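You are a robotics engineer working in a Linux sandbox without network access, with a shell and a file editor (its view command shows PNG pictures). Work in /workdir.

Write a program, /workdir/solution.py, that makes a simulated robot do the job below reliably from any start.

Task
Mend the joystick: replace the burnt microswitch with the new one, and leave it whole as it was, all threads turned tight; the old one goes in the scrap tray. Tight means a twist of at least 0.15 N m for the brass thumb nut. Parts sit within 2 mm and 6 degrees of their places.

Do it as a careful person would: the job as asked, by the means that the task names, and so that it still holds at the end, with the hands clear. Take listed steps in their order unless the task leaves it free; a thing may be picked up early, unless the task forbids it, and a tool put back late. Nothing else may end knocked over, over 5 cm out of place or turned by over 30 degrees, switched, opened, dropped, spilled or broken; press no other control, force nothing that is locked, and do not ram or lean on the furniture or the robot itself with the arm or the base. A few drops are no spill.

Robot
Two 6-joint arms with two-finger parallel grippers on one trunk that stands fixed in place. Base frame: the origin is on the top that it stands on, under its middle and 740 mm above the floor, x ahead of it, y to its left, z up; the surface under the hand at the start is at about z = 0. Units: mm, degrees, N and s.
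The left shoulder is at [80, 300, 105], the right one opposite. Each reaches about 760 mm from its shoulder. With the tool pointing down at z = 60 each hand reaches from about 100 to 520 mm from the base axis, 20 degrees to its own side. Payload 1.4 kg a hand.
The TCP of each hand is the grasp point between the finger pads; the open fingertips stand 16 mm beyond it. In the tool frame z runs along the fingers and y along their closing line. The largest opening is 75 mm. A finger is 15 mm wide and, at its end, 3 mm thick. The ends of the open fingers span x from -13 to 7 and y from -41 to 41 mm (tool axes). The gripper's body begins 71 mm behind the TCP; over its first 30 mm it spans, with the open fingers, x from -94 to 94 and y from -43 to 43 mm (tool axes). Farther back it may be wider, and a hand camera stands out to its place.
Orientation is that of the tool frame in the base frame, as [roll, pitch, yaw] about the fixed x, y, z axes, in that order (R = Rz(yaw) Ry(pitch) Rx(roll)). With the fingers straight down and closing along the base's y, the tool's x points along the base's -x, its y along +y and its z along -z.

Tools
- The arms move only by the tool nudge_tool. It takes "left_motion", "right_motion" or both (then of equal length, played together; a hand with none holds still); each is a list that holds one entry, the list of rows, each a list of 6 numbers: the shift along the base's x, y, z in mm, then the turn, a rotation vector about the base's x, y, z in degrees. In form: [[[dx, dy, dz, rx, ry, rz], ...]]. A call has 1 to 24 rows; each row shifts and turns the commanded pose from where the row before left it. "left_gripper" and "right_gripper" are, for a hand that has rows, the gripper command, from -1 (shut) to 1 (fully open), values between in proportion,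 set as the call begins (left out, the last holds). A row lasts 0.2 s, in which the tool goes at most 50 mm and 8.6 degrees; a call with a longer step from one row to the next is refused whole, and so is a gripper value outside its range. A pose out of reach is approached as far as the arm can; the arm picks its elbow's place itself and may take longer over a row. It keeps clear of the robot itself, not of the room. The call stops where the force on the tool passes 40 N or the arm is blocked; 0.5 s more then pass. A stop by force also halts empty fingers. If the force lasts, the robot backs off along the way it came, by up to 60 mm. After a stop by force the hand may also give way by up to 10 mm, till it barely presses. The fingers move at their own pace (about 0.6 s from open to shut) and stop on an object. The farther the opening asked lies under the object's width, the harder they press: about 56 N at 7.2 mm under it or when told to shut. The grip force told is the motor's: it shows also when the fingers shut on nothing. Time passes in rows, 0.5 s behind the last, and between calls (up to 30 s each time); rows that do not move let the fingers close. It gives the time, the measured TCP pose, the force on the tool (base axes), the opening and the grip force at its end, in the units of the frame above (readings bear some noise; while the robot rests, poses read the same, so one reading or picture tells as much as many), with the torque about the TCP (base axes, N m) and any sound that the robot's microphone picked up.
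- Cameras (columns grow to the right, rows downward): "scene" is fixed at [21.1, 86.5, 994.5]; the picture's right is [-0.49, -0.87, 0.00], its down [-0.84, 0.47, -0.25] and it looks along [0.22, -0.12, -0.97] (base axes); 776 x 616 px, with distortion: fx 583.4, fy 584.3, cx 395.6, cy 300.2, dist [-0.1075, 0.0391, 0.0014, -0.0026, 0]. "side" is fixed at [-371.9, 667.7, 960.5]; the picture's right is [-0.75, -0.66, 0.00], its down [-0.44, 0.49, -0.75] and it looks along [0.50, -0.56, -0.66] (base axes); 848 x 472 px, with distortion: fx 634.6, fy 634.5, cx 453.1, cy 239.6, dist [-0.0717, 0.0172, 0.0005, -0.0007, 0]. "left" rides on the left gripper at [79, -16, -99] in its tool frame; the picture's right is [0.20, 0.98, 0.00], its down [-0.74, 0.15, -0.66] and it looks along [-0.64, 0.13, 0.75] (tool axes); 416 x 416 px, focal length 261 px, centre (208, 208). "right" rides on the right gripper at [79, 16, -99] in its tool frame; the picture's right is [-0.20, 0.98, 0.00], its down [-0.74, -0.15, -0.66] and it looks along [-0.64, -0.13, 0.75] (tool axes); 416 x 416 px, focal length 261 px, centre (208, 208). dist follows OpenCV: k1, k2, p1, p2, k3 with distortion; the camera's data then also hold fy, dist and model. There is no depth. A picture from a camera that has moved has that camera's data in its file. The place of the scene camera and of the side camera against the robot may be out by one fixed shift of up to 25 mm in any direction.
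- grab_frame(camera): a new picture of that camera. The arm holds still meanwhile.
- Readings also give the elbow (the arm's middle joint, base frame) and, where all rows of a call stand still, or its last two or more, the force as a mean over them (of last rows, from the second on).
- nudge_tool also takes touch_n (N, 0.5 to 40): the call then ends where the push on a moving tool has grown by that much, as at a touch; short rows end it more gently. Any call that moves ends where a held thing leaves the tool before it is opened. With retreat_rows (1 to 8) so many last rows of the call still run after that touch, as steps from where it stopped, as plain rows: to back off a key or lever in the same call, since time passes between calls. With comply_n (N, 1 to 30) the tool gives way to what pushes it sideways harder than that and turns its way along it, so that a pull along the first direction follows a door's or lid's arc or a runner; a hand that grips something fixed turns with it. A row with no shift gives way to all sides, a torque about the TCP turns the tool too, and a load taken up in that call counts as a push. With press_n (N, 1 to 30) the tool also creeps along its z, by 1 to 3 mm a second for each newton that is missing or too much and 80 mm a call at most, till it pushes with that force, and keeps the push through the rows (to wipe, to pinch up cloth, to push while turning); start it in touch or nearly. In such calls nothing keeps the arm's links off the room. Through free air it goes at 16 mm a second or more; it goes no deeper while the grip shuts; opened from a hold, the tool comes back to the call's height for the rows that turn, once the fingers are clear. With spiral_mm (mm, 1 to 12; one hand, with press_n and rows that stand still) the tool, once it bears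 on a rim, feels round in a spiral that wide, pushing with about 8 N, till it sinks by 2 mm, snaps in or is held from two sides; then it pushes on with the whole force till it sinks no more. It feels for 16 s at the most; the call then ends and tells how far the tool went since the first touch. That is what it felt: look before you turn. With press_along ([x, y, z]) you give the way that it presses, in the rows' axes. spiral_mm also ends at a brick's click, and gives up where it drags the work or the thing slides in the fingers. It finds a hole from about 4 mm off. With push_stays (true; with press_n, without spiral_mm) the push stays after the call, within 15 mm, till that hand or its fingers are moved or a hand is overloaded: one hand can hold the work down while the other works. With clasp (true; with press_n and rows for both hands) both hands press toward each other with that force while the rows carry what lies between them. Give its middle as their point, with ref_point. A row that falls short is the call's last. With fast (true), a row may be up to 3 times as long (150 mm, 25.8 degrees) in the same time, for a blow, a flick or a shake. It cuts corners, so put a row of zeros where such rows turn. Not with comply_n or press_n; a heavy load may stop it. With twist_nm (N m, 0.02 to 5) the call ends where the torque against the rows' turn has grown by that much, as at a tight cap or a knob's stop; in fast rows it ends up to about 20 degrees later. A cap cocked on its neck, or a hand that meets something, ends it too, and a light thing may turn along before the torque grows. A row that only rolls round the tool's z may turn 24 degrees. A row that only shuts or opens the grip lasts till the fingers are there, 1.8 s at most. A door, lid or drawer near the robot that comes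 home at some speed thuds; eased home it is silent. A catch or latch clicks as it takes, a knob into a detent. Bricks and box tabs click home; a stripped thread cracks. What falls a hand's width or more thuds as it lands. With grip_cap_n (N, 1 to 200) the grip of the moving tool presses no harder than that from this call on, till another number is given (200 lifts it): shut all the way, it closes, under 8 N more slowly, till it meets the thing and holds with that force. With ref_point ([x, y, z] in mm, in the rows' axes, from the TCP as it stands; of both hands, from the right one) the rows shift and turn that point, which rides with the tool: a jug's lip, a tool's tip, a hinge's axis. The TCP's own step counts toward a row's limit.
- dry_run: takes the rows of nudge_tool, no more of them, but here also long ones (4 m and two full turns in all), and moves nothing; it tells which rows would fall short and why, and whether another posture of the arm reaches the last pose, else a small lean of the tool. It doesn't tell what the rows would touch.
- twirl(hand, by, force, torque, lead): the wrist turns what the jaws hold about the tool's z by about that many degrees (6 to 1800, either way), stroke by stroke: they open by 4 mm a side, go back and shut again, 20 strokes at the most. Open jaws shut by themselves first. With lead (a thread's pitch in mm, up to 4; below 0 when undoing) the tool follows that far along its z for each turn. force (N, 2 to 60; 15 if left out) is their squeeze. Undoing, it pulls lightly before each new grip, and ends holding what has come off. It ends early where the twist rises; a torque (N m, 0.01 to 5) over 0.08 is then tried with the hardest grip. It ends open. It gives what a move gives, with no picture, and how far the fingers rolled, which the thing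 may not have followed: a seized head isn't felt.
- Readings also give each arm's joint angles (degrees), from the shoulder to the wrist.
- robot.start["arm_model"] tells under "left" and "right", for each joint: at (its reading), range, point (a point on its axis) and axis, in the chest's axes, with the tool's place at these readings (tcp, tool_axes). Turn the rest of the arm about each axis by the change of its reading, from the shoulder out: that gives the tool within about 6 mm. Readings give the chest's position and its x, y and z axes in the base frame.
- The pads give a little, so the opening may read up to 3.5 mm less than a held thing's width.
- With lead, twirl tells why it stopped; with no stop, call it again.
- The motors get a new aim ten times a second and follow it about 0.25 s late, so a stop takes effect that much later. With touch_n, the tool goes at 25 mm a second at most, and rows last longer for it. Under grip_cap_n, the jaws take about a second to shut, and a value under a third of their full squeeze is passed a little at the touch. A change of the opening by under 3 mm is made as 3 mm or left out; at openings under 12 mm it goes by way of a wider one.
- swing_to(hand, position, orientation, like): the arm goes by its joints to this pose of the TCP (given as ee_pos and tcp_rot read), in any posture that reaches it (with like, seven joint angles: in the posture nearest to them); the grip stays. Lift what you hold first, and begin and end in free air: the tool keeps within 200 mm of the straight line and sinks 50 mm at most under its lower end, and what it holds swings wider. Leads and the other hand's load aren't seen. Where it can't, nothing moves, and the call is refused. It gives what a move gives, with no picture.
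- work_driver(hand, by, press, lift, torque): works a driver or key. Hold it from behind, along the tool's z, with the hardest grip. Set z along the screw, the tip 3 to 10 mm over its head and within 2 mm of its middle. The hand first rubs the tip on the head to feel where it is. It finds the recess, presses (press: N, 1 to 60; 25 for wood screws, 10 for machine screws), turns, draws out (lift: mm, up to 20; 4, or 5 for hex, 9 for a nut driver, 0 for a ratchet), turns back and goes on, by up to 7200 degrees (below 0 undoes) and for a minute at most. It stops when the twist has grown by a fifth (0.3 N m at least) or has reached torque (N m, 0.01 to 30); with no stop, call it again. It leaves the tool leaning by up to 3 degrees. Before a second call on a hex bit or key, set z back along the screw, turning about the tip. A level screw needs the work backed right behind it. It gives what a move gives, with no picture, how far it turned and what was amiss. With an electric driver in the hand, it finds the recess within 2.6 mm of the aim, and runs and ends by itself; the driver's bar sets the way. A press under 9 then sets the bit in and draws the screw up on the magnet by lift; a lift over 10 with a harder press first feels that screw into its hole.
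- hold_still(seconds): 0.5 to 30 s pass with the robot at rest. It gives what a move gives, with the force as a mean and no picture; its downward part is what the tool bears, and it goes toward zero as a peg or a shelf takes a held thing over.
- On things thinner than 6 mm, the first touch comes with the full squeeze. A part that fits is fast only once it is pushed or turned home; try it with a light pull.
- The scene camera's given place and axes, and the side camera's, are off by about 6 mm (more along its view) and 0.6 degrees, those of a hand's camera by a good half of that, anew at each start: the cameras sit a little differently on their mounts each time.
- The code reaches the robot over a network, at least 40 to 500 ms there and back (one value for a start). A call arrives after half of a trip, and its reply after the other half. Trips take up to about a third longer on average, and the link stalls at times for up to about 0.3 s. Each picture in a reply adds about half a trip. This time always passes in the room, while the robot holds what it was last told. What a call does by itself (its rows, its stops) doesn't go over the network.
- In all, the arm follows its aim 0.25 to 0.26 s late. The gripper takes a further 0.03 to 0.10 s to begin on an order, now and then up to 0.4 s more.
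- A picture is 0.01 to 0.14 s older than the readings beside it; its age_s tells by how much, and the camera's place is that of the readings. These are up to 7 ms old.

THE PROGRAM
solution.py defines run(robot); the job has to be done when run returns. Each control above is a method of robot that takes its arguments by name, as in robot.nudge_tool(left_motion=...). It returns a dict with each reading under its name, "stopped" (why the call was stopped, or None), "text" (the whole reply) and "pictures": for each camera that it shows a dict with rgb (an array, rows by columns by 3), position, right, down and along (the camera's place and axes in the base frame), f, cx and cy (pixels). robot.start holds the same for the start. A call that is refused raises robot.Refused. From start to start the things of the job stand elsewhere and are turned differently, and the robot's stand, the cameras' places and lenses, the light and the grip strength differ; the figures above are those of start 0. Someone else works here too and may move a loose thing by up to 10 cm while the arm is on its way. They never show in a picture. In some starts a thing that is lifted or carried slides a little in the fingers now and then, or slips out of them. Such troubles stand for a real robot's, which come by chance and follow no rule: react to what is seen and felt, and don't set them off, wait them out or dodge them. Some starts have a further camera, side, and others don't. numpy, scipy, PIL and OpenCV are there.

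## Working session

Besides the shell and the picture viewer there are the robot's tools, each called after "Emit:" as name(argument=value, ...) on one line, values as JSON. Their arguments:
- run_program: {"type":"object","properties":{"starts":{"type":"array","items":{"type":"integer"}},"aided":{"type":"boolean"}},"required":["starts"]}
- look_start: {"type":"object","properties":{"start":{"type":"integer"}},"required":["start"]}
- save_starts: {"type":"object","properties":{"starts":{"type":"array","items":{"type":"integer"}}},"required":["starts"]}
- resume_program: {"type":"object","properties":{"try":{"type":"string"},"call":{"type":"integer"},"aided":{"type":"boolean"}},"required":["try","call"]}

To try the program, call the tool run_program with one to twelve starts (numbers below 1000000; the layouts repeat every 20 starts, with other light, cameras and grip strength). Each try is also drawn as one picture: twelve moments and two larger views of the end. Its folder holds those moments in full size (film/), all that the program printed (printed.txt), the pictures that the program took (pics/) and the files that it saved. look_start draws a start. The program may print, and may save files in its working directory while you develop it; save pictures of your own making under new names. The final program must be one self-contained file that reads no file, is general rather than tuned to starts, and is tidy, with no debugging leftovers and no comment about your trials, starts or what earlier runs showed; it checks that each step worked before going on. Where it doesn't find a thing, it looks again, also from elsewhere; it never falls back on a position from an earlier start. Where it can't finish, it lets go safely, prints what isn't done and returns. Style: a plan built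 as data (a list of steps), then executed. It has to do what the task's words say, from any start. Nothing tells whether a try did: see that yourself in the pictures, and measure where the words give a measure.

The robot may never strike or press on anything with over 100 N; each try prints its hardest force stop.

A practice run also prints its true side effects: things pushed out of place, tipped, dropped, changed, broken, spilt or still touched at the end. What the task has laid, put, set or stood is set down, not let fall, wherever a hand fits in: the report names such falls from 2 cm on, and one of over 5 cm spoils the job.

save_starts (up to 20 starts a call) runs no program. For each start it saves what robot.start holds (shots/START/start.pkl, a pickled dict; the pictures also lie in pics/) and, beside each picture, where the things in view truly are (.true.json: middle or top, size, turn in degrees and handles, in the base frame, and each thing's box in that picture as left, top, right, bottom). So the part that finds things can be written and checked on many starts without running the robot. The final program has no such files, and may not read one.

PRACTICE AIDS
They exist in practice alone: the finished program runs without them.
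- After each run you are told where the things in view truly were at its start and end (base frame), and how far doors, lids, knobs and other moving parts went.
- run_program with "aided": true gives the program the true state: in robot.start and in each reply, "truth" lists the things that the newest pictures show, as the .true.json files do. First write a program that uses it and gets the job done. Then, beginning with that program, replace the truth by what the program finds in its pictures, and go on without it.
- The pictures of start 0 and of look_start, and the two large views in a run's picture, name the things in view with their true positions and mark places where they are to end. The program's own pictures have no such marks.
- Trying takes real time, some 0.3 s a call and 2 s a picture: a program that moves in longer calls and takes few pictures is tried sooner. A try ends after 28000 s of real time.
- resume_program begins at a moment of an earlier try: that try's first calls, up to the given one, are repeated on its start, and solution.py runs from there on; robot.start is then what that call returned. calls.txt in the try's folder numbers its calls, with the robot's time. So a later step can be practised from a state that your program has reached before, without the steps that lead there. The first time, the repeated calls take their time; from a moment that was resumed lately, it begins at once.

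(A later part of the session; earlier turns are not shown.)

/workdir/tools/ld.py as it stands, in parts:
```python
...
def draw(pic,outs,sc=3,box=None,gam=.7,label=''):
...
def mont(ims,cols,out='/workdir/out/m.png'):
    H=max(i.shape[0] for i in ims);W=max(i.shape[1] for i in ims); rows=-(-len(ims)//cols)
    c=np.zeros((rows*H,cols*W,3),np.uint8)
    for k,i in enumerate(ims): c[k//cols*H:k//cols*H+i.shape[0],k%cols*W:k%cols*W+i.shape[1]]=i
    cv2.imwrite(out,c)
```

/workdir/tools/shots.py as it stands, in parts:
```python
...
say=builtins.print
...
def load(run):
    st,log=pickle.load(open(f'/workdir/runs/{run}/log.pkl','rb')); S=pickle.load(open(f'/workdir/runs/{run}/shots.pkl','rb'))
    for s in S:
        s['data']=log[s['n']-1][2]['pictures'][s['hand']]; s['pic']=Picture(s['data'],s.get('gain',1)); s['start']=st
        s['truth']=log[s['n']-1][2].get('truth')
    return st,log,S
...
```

View /workdir/start0/pics/000_scene.png

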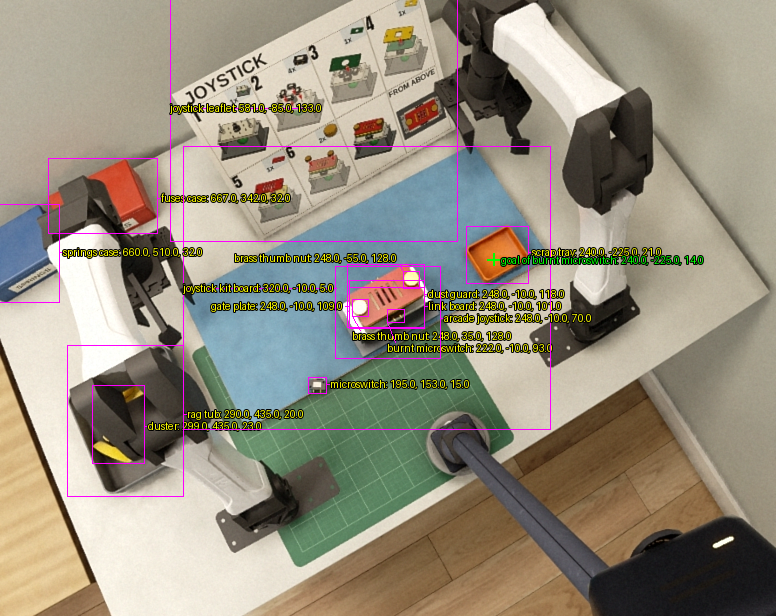

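```bash
cd /workdir && cat > /tmp/a.py <<'E'
import sys; sys.path.insert(0,'/workdir/tools')
from shots import *
ims=[]
for r in (0,1,3,5,9,13,16,19):
    st,log,S=load(f'012_start{r}')
    say(r,[(s['n'],s['hand'][0],s['tag'][-10:]) for s in S[:16]])
    for s in S[:4]: ims.append(draw(s['pic'],[],1,None,label=f"{r} {s['hand']} {s['n']}"))
mont([cv2.resize(i,(300,300),interpolation=cv2.INTER_AREA) for i in ims],8)
E
python3 /tmp/a.py; cat tools/mock.py
```

```text
0 [(1, 'l', ''), (3, 'l', ''), (4, 'r', ''), (6, 'r', ''), (9, 'l', ''), (11, 'l', ''), (13, 'l', ''), (16, 'l', ''), (19, 'l', ''), (22, 'r', ''), (24, 'r', ''), (26, 'r', ''), (29, 'r', ''), (32, 'r', ''), (35, 'l', 'w/straddle'), (38, 'l', 'w/straddle')]
1 [(1, 'l', ''), (3, 'l', ''), (4, 'r', ''), (6, 'r', ''), (9, 'l', ''), (11, 'l', ''), (13, 'l', ''), (16, 'l', ''), (19, 'l', ''), (22, 'r', ''), (24, 'r', ''), (26, 'r', ''), (29, 'r', ''), (32, 'r', ''), (35, 'r', 'w/straddle'), (38, 'r', 'w/straddle')]
3 [(1, 'l', ''), (3, 'l', ''), (4, 'r', ''), (6, 'r', ''), (9, 'l', ''), (11, 'l', ''), (13, 'l', ''), (16, 'l', ''), (19, 'l', ''), (22, 'r', ''), (24, 'r', ''), (26, 'r', ''), (29, 'r', ''), (32, 'r', ''), (36, 'l', 'w/straddle'), (40, 'l', 'w/straddle')]
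5 [(1, 'l', ''), (3, 'l', ''), (4, 'r', ''), (6, 'r', ''), (9, 'l', ''), (11, 'l', ''), (13, 'l', ''), (16, 'l', ''), (19, 'l', ''), (22, 'r', ''), (24, 'r', ''), (26, 'r', ''), (29, 'r', ''), (32, 'r', ''), (35, 'l', 'w/straddle'), (39, 'l', 'w/straddle')]
9 [(1, 'l', ''), (3, 'l', ''), (4, 'r', ''), (6, 'r', ''), (9, 'l', ''), (11, 'l', ''), (13, 'l', ''), (16, 'l', ''), (19, 'l', ''), (22, 'r', ''), (24, 'r', ''), (26, 'r', ''), (29, 'r', ''), (32, 'r', ''), (35, 'l', 'w/straddle'), (38, 'l', 'w/straddle')]
13 [(1, 'l', ''), (3, 'l', ''), (4, 'r', ''), (6, 'r', ''), (9, 'l', ''), (11, 'l', ''), (13, 'l', ''), (16, 'l', ''), (19, 'l', ''), (22, 'r', ''), (24, 'r', ''), (26, 'r', ''), (29, 'r', ''), (32, 'r', ''), (35, 'r', 'w/straddle'), (38, 'r', 'w/straddle')]
16 [(1, 'l', ''), (3, 'l', ''), (4, 'r', ''), (6, 'r', ''), (9, 'l', ''), (11, 'l', ''), (13, 'l', ''), (16, 'l', ''), (19, 'l', ''), (22, 'r', ''), (24, 'r', ''), (26, 'r', ''), (29, 'r', ''), (32, 'r', ''), (35, 'l', 'w/straddle'), (39, 'l', 'w/straddle')]
19 [(1, 'l', ''), (3, 'l', ''), (4, 'r', ''), (6, 'r', ''), (9, 'l', ''), (11, 'l', ''), (13, 'l', ''), (16, 'l', ''), (19, 'l', ''), (22, 'r', ''), (24, 'r', ''), (26, 'r', ''), (29, 'r', ''), (32, 'r', ''), (35, 'r', 'w/straddle'), (38, 'r', 'w/straddle')]
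import pickle,sys,runpy,numpy as np,os
sys.path.insert(0,'/workdir/tools')
from kin0 import Arm
from scipy.spatial.transform import Rotation as Rot
class Mock:
    class Refused(Exception): pass
    def __init__(s,n):
        s.start=pickle.load(open(f'/workdir/shots/{n}/start.pkl','rb')); s.r=dict(s.start)
        s.arm={h:Arm(s.start,h) for h in('left','right')}
        s.q={h:s.arm[h].at.copy() for h in s.arm}; s.T={h:s.arm[h].T0.copy() for h in s.arm}
    def nudge_tool(s,**k):
        r=dict(s.r); r['pictures']={}; r['text']=''; r['stopped']=None
        for h in s.arm:
            if h+'_motion' in k:
                rows=k[h+'_motion'][0]; assert 1<=len(rows)<=24; r['time_s']=round(r['time_s']+.2*len(rows)+.8,1)
                for w in rows:
                    w=np.array(w,float); m=3 if k.get('fast') else 1; assert np.linalg.norm(w[:3])<=50*m and (np.linalg.norm(w[3:])<=8.6*m),w
                    s.T[h][:3,3]+=w[:3]; s.T[h][:3,:3]=Rot.from_rotvec(w[3:],degrees=True).as_matrix()@s.T[h][:3,:3]
                    s.q[h]=s.arm[h].ik(s.T[h],s.q[h])
                r[h+'_ee_pos']=s.T[h][:3,3].round(1).tolist(); r[h+'_tcp_rot']=Rot.from_matrix(s.T[h][:3,:3]).as_euler('xyz',degrees=True).round(1).tolist()
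                r[h+'_joint angles']=np.insert(s.q[h],2,0).round(1).tolist()
                if h+'_gripper' in k: r[h+'_grip_width']=max((k[h+'_gripper']+1)*37.5+2,22); r[h+'_gripper_force']=15
        s.r=r; return r
    def grab_frame(s,camera): return {'pictures':{camera:s.start['pictures'][camera]},'text':'taken','stopped':None}
    def __getattr__(s,n): return lambda **k: dict(s.r)
if __name__=='__main__':
    os.environ['MOCK']=sys.argv[1]; os.makedirs('/tmp/mock',exist_ok=True); os.chdir('/tmp/mock')
    g=runpy.run_path('/workdir/solution.py'); g['run'](Mock(int(sys.argv[1])))
```

View /workdir/out/m.png

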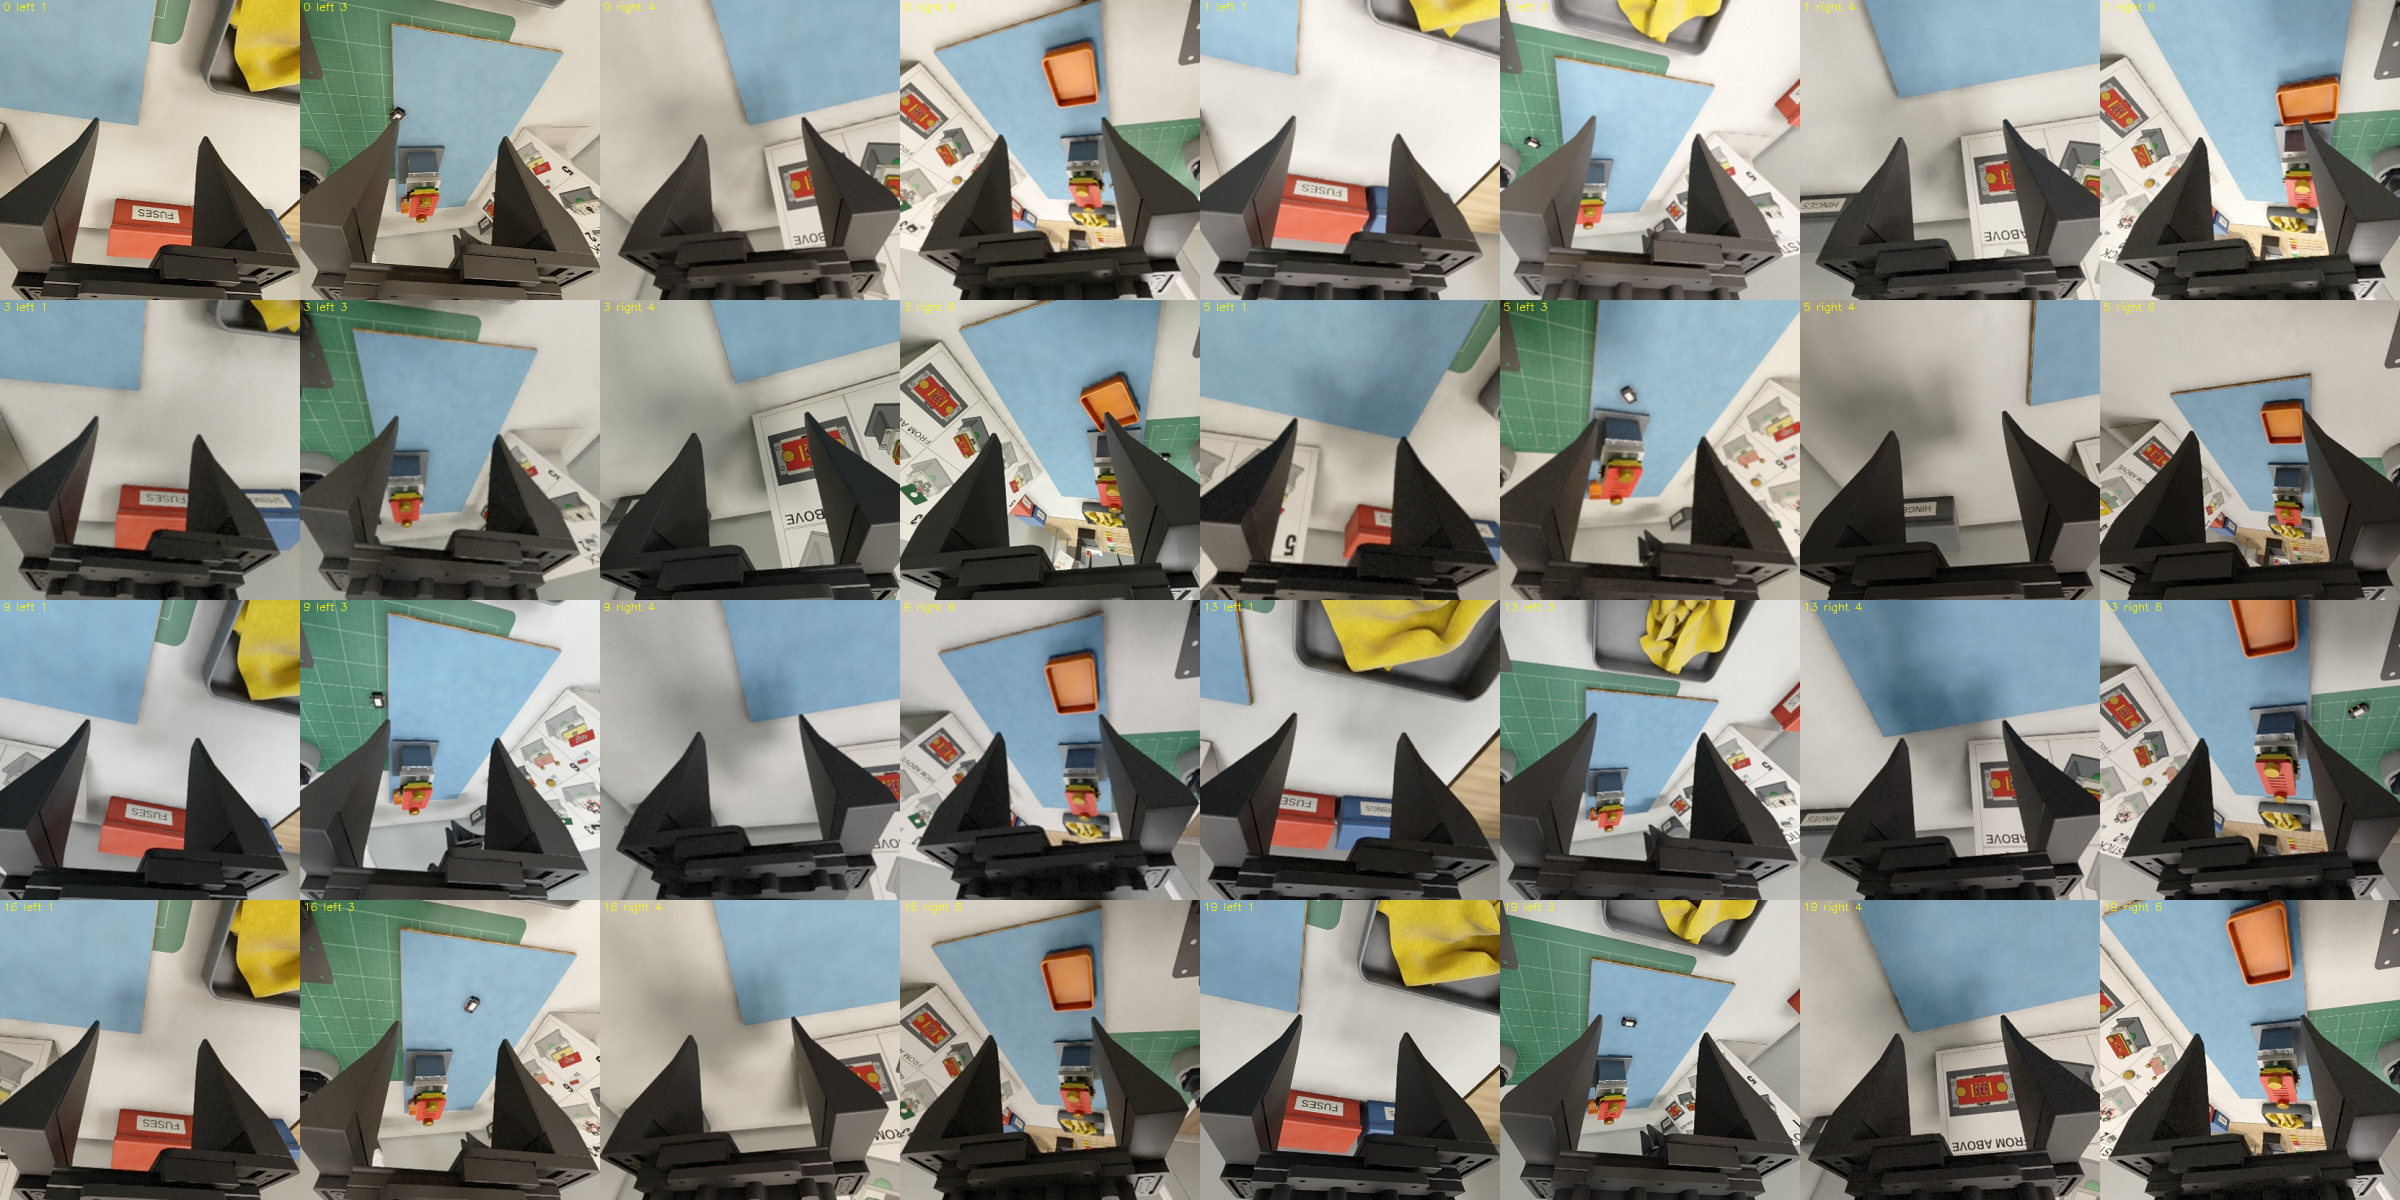

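```bash
cd /workdir && ls runs/014_start0 runs/013_start0; grep -v "fit \|trim" runs/014_start1/dev.txt | cut -c1-190 | sed -n '30,110p'
```

```text
runs/013_start0:
calls.txt
dev.txt
film
film.png
log.pkl
pics
printed.txt
shots.pkl
solution.py

runs/014_start0:
calls.txt
dev.txt
film
film.png
log.pkl
pics
printed.txt
shots.pkl
solution.py
tight 21 lag 0.45 M 0.04 59.9 None [(-69.0, [198.0, -105.0]), (-90.0, [198.0, -60.0])]
tight 18 lag 0.75 M 0.05 60.2 None [(-72.0, [198.0, -105.0]), (-90.0, [198.0, -60.0])]
tight 15 lag 0.85 M 0.05 60.3 None [(-75.0, [198.0, -105.0]), (-90.0, [198.0, -60.0])]
tight 12 lag 1.05 M 0.05 60.2 None [(-78.0, [198.0, -105.0]), (-90.0, [198.0, -60.0])]
tight 9 lag 1.26 M 0.11 60.1 None [(-81.0, [198.0, -105.0]), (-90.0, [198.0, -60.0])]
tight 6 lag 1.06 M 0.12 59.7 None [(-84.0, [198.0, -105.0]), (-90.0, [198.0, -60.0])]
tight 3 lag 1.36 M 0.08 59.7 None [(-86.0, [198.0, -105.0]), (-90.0, [198.0, -60.0])]
tight 0 lag 1.26 M 0.11 60.3 None [(-89.0, [198.0, -105.0]), (-90.0, [198.0, -60.0])]
tight 3 lag 1.46 M 0.15 59.4 None [(-92.0, [198.0, -105.0]), (-90.0, [198.0, -60.0])]
tight 6 lag 1.76 M 0.21 60.2 None [(-95.0, [198.0, -105.0]), (-90.0, [198.0, -60.0])]
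tight 9 lag 1.96 M 0.17 59.6 None [(-98.0, [198.0, -105.0]), (-90.0, [198.0, -60.0])]
tight 12 lag 2.27 M 0.24 59.6 None [(-100.0, [198.0, -105.0]), (-90.0, [198.0, -60.0])]
tight 15 lag 2.67 M 0.24 60.0 None [(-103.0, [198.0, -105.0]), (-90.0, [198.0, -60.0])]
tight 18 lag 2.97 M 0.31 59.7 None [(-105.0, [198.0, -105.0]), (-90.0, [198.0, -60.0])]
tight 21 lag 2.97 M 0.41 60.2 None [(-108.0, [198.0, -105.0]), (-90.0, [198.0, -60.0])]
tight 24 lag 3.37 M 0.42 60.4 None [(-110.0, [198.0, -105.0]), (-90.0, [198.0, -60.0])]
tight 27 lag 3.87 M 0.5 60.4 None [(-113.0, [198.0, -105.0]), (-90.0, [198.0, -60.0])]
tight 30 lag 4.07 M 0.48 60.2 None [(-115.0, [198.0, -105.0]), (-90.0, [198.0, -60.0])]
tight 33 lag 4.17 M 0.52 60.0 None [(-117.0, [198.0, -105.0]), (-90.0, [198.0, -60.0])]
tight 36 lag 4.37 M 0.51 60.2 None [(-117.0, [198.0, -105.0]), (-90.0, [198.0, -60.0])]
tight 39 lag 3.97 M 0.5 60.0 None [(-117.0, [198.0, -105.0]), (-90.0, [198.0, -60.0])]
tight 42 lag 3.36 M 0.45 60.3 None [(-118.0, [198.0, -105.0]), (-90.0, [198.0, -60.0])]
tight 45 lag 2.76 M 0.34 60.3 None [(-118.0, [198.0, -105.0]), (-90.0, [198.0, -60.0])]
tight 48 lag 2.46 M 0.21 60.7 None [(-118.0, [198.0, -105.0]), (-90.0, [198.0, -60.0])]
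tight 51 lag 2.06 M 0.21 59.6 None [(-118.0, [198.0, -105.0]), (-90.0, [198.0, -60.0])]
tight 54 lag 2.16 M 0.23 60.3 None [(-118.0, [198.0, -105.0]), (-90.0, [198.0, -60.0])]
tight 57 lag 3.06 M 0.4 60.1 None [(-118.0, [198.0, -105.0]), (-90.0, [198.0, -60.0])]
tight 60 lag 3.76 M 0.58 59.8 None [(-119.0, [198.0, -105.0]), (-90.0, [198.0, -60.0])]
tight 57 lag 0.85 M 0.07 60.4 None [(-119.0, [198.0, -105.0]), (-90.0, [198.0, -60.0])]
tight 54 lag -1.52 M -0.21 59.9 None [(-119.0, [198.0, -105.0]), (-90.0, [198.0, -60.0])]
tight 51 lag -2.82 M -0.26 60.2 None [(-118.0, [198.0, -105.0]), (-90.0, [198.0, -60.0])]
tight 48 lag -3.42 M -0.4 60.1 None [(-118.0, [198.0, -105.0]), (-90.0, [198.0, -60.0])]
tight 45 lag -4.32 M -0.53 60.1 None [(-117.0, [198.0, -105.0]), (-90.0, [198.0, -60.0])]
tight 42 lag -3.72 M -0.43 60.0 None [(-114.0, [198.0, -105.0]), (-90.0, [198.0, -60.0])]
tight 39 lag -3.02 M -0.39 60.1 None [(-111.0, [198.0, -105.0]), (-90.0, [198.0, -60.0])]
tight 36 lag -2.82 M -0.31 59.8 None [(-107.0, [198.0, -105.0]), (-90.0, [198.0, -60.0])]
tight 33 lag -2.11 M -0.28 60.6 None [(-104.0, [198.0, -105.0]), (-90.0, [198.0, -60.0])]
tight 30 lag -1.91 M -0.24 60.2 None [(-101.0, [198.0, -105.0]), (-90.0, [198.0, -60.0])]
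tight 27 lag -1.61 M -0.26 59.5 None [(-97.0, [198.0, -105.0]), (-90.0, [198.0, -60.0])]
tight 24 lag -1.71 M -0.16 59.8 None [(-95.0, [198.0, -105.0]), (-90.0, [198.0, -60.0])]
tight 21 lag -1.50 M -0.13 59.9 None [(-91.0, [198.0, -105.0]), (-90.0, [198.0, -60.0])]
tight 18 lag -1.31 M -0.1 60.3 None [(-88.0, [198.0, -105.0]), (-90.0, [198.0, -60.0])]
    jaws #147 40 39.5 0.0 [ 0.1 -0.3 -0.4]
     #148 miss [-0.07  0.23 -0.17 -0.12  0.17  0.41] F [-0.6 -0.6 -1.5] w 39.5 0.1 t 115.6
```

```bash
cd /workdir && cat runs/014_start1/solution.py; cat runs/013_start1/solution.py; grep -v "fit \|trim" runs/013_start1/dev.txt | cut -c1-200 | sed -n '25,100p'
```

```text
exec(open('/workdir/tools/xp.py').read())
def run(robot):
    L=Log(robot)
    try: job(L)
    except Exception: print(traceback.format_exc())
    finally: L.save()
def job(L):
    n=start_number(); b=CUR['b']=Mender(L)
    for h in b.hands:
        h.find_mount(h.look()); b.go(h,b.station(h),None,35)
    place_from_truth(b,n)
    nut=b.named('left nut' if b.joystick.place[1,3]>-30 else 'right nut')
    hand,low,high=b.nut_hand(nut); mid=(low+high)/2
    b.straddle(hand,nut,mid); b.watch(hand,b.joystick); hand.settle(b.on_nut(nut,mid),1,2)
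    hand.jaws(0); a=0
    for d in [3]*16+[-3]*36+[3]*14:
        a+=d
        hand.follow(hand.joints_along([b.on_nut(nut,mid+a-d/2),b.on_nut(nut,mid+a)],4),free=False)
        print('tight',abs(a),'lag %.2f'%gap(hand.true_pose(),b.on_nut(nut,mid+a))[5],'M',hand.reply[hand.name+'_ft_torque'][2],hand.squeeze,hand.reply.get('heard'),end=' ')
        hand.look(); print([(t[2],t[1][:2]) for t in last_truth(L,'brass','arcade') if t[0]=='arcade' or (t[1][1]>b.joystick.place[1,3])==(nut.name[0]=='l')])
    hand.jaws(40); hand.line(raised(hand.true_pose(),20),give=12)
exec(open('/workdir/tools/xp.py').read())
def run(robot):
    L=Log(robot)
    try: job(L)
    except Exception: print(traceback.format_exc())
    finally: L.save()
def tr(L,h):
    h.look(); print('      truth',last_truth(L,'brass','arcade'))
def job(L):
    n=start_number(); b=CUR['b']=Mender(L)
    for h in b.hands:
        h.find_mount(h.look()); b.go(h,b.station(h),None,35)
    place_from_truth(b,n)
    nut=b.named('left nut' if b.joystick.place[1,3]>-30 else 'right nut')
    b.park=lambda p:None
    b.unscrew(nut); hand,low,high=b.nut_hand(nut)
    off=np.array({0:(0,0,0),1:(0,1.5,0),2:(2.5,0,0),5:(0,-3.5,0),8:(-2,0,0),13:(0,3,0)}[n])
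    def tool(height):
        T = tool_at((0, 0, 0), high)
        return moved(T, raised(b.seat_of(nut), THREAD + height)[:3, 3] - apply(T, nut.place[:3, 3])+off)
    for k in range(3):
        hand.line(tool(10),4,give=8); b.aim(hand, nut); print(nut.place[:3,3],last_truth(L,'brass','arcade'))
        hand.line(tool(1.5),2.5); tr(L,hand)
        hand.line(tool(-4),2,free=False); tr(L,hand)
        grip=nut.place.copy()
        nut.hand_to(b.joystick, moved(raised(b.seat_of(nut), THREAD),off))
        b.stroke(hand, nut, high, low, 3, press=3); tr(L,hand)
        if not b.comes_off(hand,nut,low): break
        print('NOT ENGAGED'); tr(L,hand)
        nut.hand_to(hand); nut.place=grip; off=off*.5
        b.travel(hand,tool(12),give=8)
    nut.place[:2,3]=nut.seat[:2,3]
    for count in range(10):
        b.stroke(hand, nut, low, high)
        if count%3==0: b.watch(hand,b.joystick)
        b.stroke(hand, nut, high, low, 3)
        nut.place[2,3]=max(nut.place[2,3],NUT_SEAT)
        if count>6: tr(L,hand)
    mid=(low+high)/2+40
    b.stroke(hand,nut,low,mid); b.watch(hand,b.joystick); hand.settle(b.on_nut(nut,mid),1,2); tr(L,hand)
    hand.jaws(0)
    for k,a in enumerate(np.arange(4,81,4)):
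        hand.follow(hand.joints_along([b.on_nut(nut,mid-a+2),b.on_nut(nut,mid-a)],4),free=False)
        print('tight',a,'lag %.2f'%gap(hand.true_pose(),b.on_nut(nut,mid-a))[5],'M',hand.reply[hand.name+'_ft_torque'][2],hand.squeeze,hand.reply.get('heard'),end=' ')
        hand.look(); print([(t[2],t[1][:2]) for t in last_truth(L,'brass','arcade') if t[0]=='arcade' or (t[1][1]>b.joystick.place[1,3])==(nut.name[0]=='l')])
    here=mid-a
    for a in np.arange(4,41,4):
        hand.follow(hand.joints_along([b.on_nut(nut,here+a-2),b.on_nut(nut,here+a)],4),free=False)
        print('loose',a,'lag %.2f'%gap(hand.true_pose(),b.on_nut(nut,here+a))[5],'M',hand.reply[hand.name+'_ft_torque'][2],hand.squeeze,hand.reply.get('heard'),end=' ')
        hand.look(); print([(t[2],t[1][:2]) for t in last_truth(L,'brass','arcade') if t[0]=='arcade' or (t[1][1]>b.joystick.place[1,3])==(nut.name[0]=='l')])
    hand.jaws(40); hand.line(raised(hand.true_pose(),20),give=12)
    comes_off #35 miss [-0.26 -0.42 -0.26  0.23  0.01 -0.2 ] F [0.4 0.8 0.4] w 23.1 17.1 t 92.4
    comes_off #36 miss [-0.16 -0.21 -0.64  0.31 -0.02  0.01] F [ 0.  -0.6 -1. ] w 23.1 17.7 t 93.7
     #37 miss [-0.1  -1.14 -0.17  0.52 -0.12 -0.15] F [-0.1 -0.6 -0.7] w 23.1 17.8 t 94.8
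[-0.79 -0.01 17.03] [('brass ', [198.0, -15.0, 128.0], -90.0, 0), ('brass ', [197.0, -105.0, 144.0], -173.0, 0), ('arcade', [198.0, -60.0, 70.0], -90.0, 0)]
     #39 miss [-0.64 -1.3  -1.78 -0.49  0.17 -0.07] F [ 0. -1.  3.] w 23.1 16.4 t 97.0
      truth [('brass ', [198.0, -15.0, 128.0], -90.0, 0), ('brass ', [198.0, -105.0, 134.0], -175.0, 0), ('arcade', [198.0, -60.0, 70.0], -90.0, 0)]
     #41 miss [-0.5  -1.54  3.5   0.03 -0.06  0.02] F [-0.8  0.4  3.9] w 23.1 17.0 t 98.8
      truth [('brass ', [198.0, -15.0, 128.0], -90.0, 0), ('brass ', [198.0, -105.0, 134.0], -175.0, 0), ('arcade', [198.0, -60.0, 70.0], -90.0, 0)]
    stroke #43 179 -65 (3,) {'press': 3} miss [-0.57 -0.88 -0.79 -0.27 -0.02  0.26] F [0.  0.5 1.3] M 0.04 w 23.1 17.1 h 5.72 t 102.7
      truth [('brass ', [198.0, -15.0, 128.0], -90.0, 0), ('brass ', [198.0, -105.0, 133.0], -59.0, 0), ('arcade', [198.0, -60.0, 70.0], -90.0, 0)]
    comes_off #45 miss [ 0.5  -1.14 -4.52 -1.09  0.73 -0.22] F [-1.9 -0.7 -5.2] w 23.1 16.9 t 104.5
    comes_off #46 miss [ 0.06 -1.02 -0.69 -0.6   0.23 -0.07] F [ 1.2 -0.1  1.2] w 23.1 17.0 t 105.5
    stroke #47 -65 179 () {} miss [ 1.07 -1.53 -0.06  0.25  0.25 -0.5 ] F [ 0.4  0.5 -0.4] M -0.01 w 40.1 0.0 h 5.72 t 109.3
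    stroke #49 179 -65 (3,) {} miss [-0.48  0.7  -0.31 -0.26  0.13  0.39] F [ 0.3 -0.6  0.9] M 0.02 w 23.0 17.0 h 5.05 t 113.5
    stroke #50 -65 179 () {} miss [-0.53 -0.53 -0.45 -0.18 -0.06 -0.23] F [-0.2  0.7  0.4] M -0.02 w 40.0 0.1 h 5.05 t 117.3
    stroke #51 179 -65 (3,) {} miss [ 0.01 -0.43 -0.62 -0.56  0.21  0.7 ] F [ 0.6 -0.2  0.4] M -0.02 w 22.9 16.8 h 4.37 t 121.0
    stroke #52 -65 179 () {} miss [ 0.56 -1.5   0.53  0.11  0.21 -0.05] F [0.4 0.4 0.8] M -0.02 w 39.9 0.2 h 4.37 t 124.8
    stroke #53 179 -65 (3,) {} miss [-0.35  0.42 -0.28 -0.2   0.2   0.19] F [0.9 1.  1.5] M -0.02 w 23.0 17.1 h 3.69 t 128.5
    stroke #54 -65 179 () {} miss [-0.02  1.06  0.38 -0.18 -0.06 -0.23] F [0.  1.1 1.1] M -0.03 w 40.0 0.1 h 3.69 t 132.3
    stroke #56 179 -65 (3,) {} miss [-0.21 -0.16 -0.57 -0.27  0.08  0.2 ] F [1.5 1.  0.4] M 0.08 w 23.1 17.1 h 3.02 t 136.6
    stroke #57 -65 179 () {} miss [ 1.55 -1.05 -0.63  0.21  0.08 -0.23] F [-0.1  1.6 -0.2] M -0.03 w 40.1 0.0 h 3.02 t 140.3
    stroke #58 179 -65 (3,) {} miss [-1.04  1.07 -0.7  -0.14  0.26  0.4 ] F [ 0.   0.6 -0.4] M 0.04 w 23.2 17.2 h 2.34 t 144.0
    stroke #59 -65 179 () {} miss [ 0.54 -0.27  0.35 -0.12  0.12 -0.02] F [0.1 0.8 0.5] M 0.0 w 40.1 0.0 h 2.34 t 147.9
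    stroke #60 179 -65 (3,) {} miss [-0.42 -0.15  0.4  -0.07 -0.06  0.39] F [0.5 0.6 0.4] M 0.04 w 23.2 17.4 h 1.66 t 151.6
    stroke #61 -65 179 () {} miss [ 0.18  0.41  0.28  0.11 -0.29 -0.31] F [-0.5  0.8  0.7] M 0.0 w 40.1 0.0 h 1.66 t 155.3
    stroke #63 179 -65 (3,) {} miss [-0.42  0.18 -0.18 -0.01 -0.01  0.19] F [1.5 1.6 0.9] M -0.01 w 23.3 17.3 h 0.99 t 159.5
    stroke #64 -65 179 () {} miss [ 0.26 -1.82 -0.11 -0.21  0.2  -0.22] F [0.2 0.9 0.9] M -0.01 w 40.3 0.0 h 0.99 t 163.4
    stroke #65 179 -65 (3,) {} miss [-0.65 -0.1  -0.24 -0.48 -0.33  1.5 ] F [ 0.3 -0.5  0.9] M 0.14 w 23.0 15.5 h 0.31 t 167.1
      truth [('brass ', [198.0, -15.0, 128.0], -90.0, 0), ('brass ', [198.0, -105.0, 128.0], 176.0, 0), ('arcade', [198.0, -60.0, 70.0], -90.0, 0)]
    stroke #67 -65 179 () {} miss [ 0.96  0.63  0.09  0.22 -0.04 -0.22] F [-1.  -0.1  0. ] M -0.02 w 40.0 0.1 h 0.31 t 171.2
    stroke #68 179 -65 (3,) {} miss [-0.71  0.56  0.6  -0.04 -0.31  0.89] F [1.6 0.4 0.9] M 0.13 w 23.3 19.1 h -0.36 t 174.9
      truth [('brass ', [198.0, -15.0, 128.0], -90.0, 0), ('brass ', [198.0, -105.0, 128.0], 164.0, 0), ('arcade', [198.0, -60.0, 70.0], -90.0, 0)]
    stroke #70 -65 179 () {} miss [ 0.57  0.32 -0.04 -0.14 -0.04 -0.02] F [0.8 0.1 0.4] M -0.01 w 40.1 0.1 h 0.00 t 178.9
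    stroke #72 179 -65 (3,) {} miss [-1.61  2.    1.17  0.48 -0.16  1.08] F [-0.1  0.4  2. ] M 0.09 w 23.4 19.3 h -0.67 t 183.3
      truth [('brass ', [198.0, -15.0, 128.0], -90.0, 0), ('brass ', [198.0, -105.0, 128.0], 163.0, 0), ('arcade', [198.0, -60.0, 70.0], -90.0, 0)]
    stroke #74 -65 97 () {} miss [ 1.39 -0.77 -0.72  0.1  -0.55 -0.3 ] F [1.3 1.  0.8] M -0.05 w 40.3 0.0 h 0.00 t 186.5
      truth [('brass ', [198.0, -15.0, 128.0], -90.0, 0), ('brass ', [198.0, -105.0, 128.0], 163.0, 0), ('arcade', [198.0, -60.0, 70.0], -90.0, 0)]
    jaws #79 0 22.7 60.3 [ 0.8 -0.3  1. ]
tight 4 lag 2.37 M 0.18 60.5 None [(162.0, [198.0, -105.0]), (-90.0, [198.0, -60.0])]
tight 8 lag 2.37 M 0.24 59.3 None [(158.0, [198.0, -105.0]), (-90.0, [198.0, -60.0])]
tight 12 lag 2.57 M 0.28 60.6 None [(154.0, [198.0, -105.0]), (-90.0, [198.0, -60.0])]
tight 16 lag 2.77 M 0.25 60.0 None [(150.0, [197.0, -105.0]), (-90.0, [198.0, -60.0])]
tight 20 lag 2.47 M 0.31 59.6 None [(146.0, [197.0, -105.0]), (-90.0, [198.0, -60.0])]
tight 24 lag 2.97 M 0.29 60.0 None [(143.0, [197.0, -105.0]), (-90.0, [198.0, -60.0])]
tight 28 lag 2.77 M 0.3 59.9 None [(138.0, [197.0, -105.0]), (-90.0, [198.0, -60.0])]
tight 32 lag 3.27 M 0.33 60.3 None [(135.0, [197.0, -105.0]), (-90.0, [198.0, -60.0])]
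tight 36 lag 2.97 M 0.38 60.0 None [(131.0, [197.0, -105.0]), (-90.0, [198.0, -60.0])]
tight 40 lag 3.27 M 0.3 59.6 None [(127.0, [197.0, -105.0]), (-90.0, [198.0, -60.0])]
tight 44 lag 3.47 M 0.35 59.6 None [(124.0, [197.0, -105.0]), (-90.0, [198.0, -60.0])]
tight 48 lag 3.67 M 0.37 60.1 None [(120.0, [197.0, -105.0]), (-90.0, [198.0, -60.0])]
tight 52 lag 3.47 M 0.38 59.8 None [(118.0, [197.0, -105.0]), (-90.0, [197.0, -60.0])]
tight 56 lag 3.57 M 0.44 60.0 None [(115.0, [197.0, -105.0]), (-90.0, [197.0, -60.0])]
tight 60 lag 3.27 M 0.45 60.1 None [(114.0, [197.0, -105.0]), (-90.0, [197.0, -60.0])]
tight 64 lag 3.28 M 0.36 60.0 None [(114.0, [197.0, -105.0]), (-90.0, [197.0, -60.0])]
tight 68 lag 2.58 M 0.38 60.3 None [(114.0, [197.0, -105.0]), (-90.0, [197.0, -60.0])]
tight 72 lag 3.17 M 0.35 60.0 None [(114.0, [197.0, -105.0]), (-90.0, [197.0, -60.0])]
tight 76 lag 3.47 M 0.39 59.9 None [(114.0, [197.0, -105.0]), (-90.0, [197.0, -60.0])]
tight 80 lag 3.57 M 0.39 60.0 None [(114.0, [197.0, -105.0]), (-90.0, [197.0, -60.0])]
loose 4 lag 0.05 M -0.07 59.9 None [(114.0, [197.0, -105.0]), (-90.0, [197.0, -60.0])]
loose 8 lag -2.45 M -0.34 60.2 None [(114.0, [197.0, -105.0]), (-90.0, [197.0, -60.0])]
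loose 12 lag -2.36 M -0.3 60.1 None [(116.0, [197.0, -105.0]), (-90.0, [197.0, -60.0])]
loose 16 lag -2.75 M -0.4 60.0 None [(118.0, [197.0, -105.0]), (-90.0, [197.0, -60.0])]
loose 20 lag -2.75 M -0.44 59.6 None [(118.0, [197.0, -105.0]), (-90.0, [197.0, -60.0])]
loose 24 lag -2.55 M -0.33 59.8 None [(121.0, [197.0, -105.0]), (-90.0, [198.0, -60.0])]
loose 28 lag -2.65 M -0.28 59.8 None [(125.0, [197.0, -105.0]), (-90.0, [198.0, -60.0])]
loose 32 lag -2.84 M -0.37 60.4 None [(128.0, [197.0, -105.0]), (-90.0, [198.0, -60.0])]
loose 36 lag -3.44 M -0.44 60.2 None [(128.0, [197.0, -105.0]), (-90.0, [198.0, -60.0])]
loose 40 lag -2.94 M -0.4 59.9 None [(128.0, [197.0, -105.0]), (-90.0, [198.0, -60.0])]
    jaws #140 40 39.8 0.1 [ 0.8 -0.8 -1. ]
     #141 miss [ 1.53  0.58 -1.12 -0.03  0.03  0.37] F [-1.2 -1.4 -0.3] w 39.8 0.0 t 235.7
```

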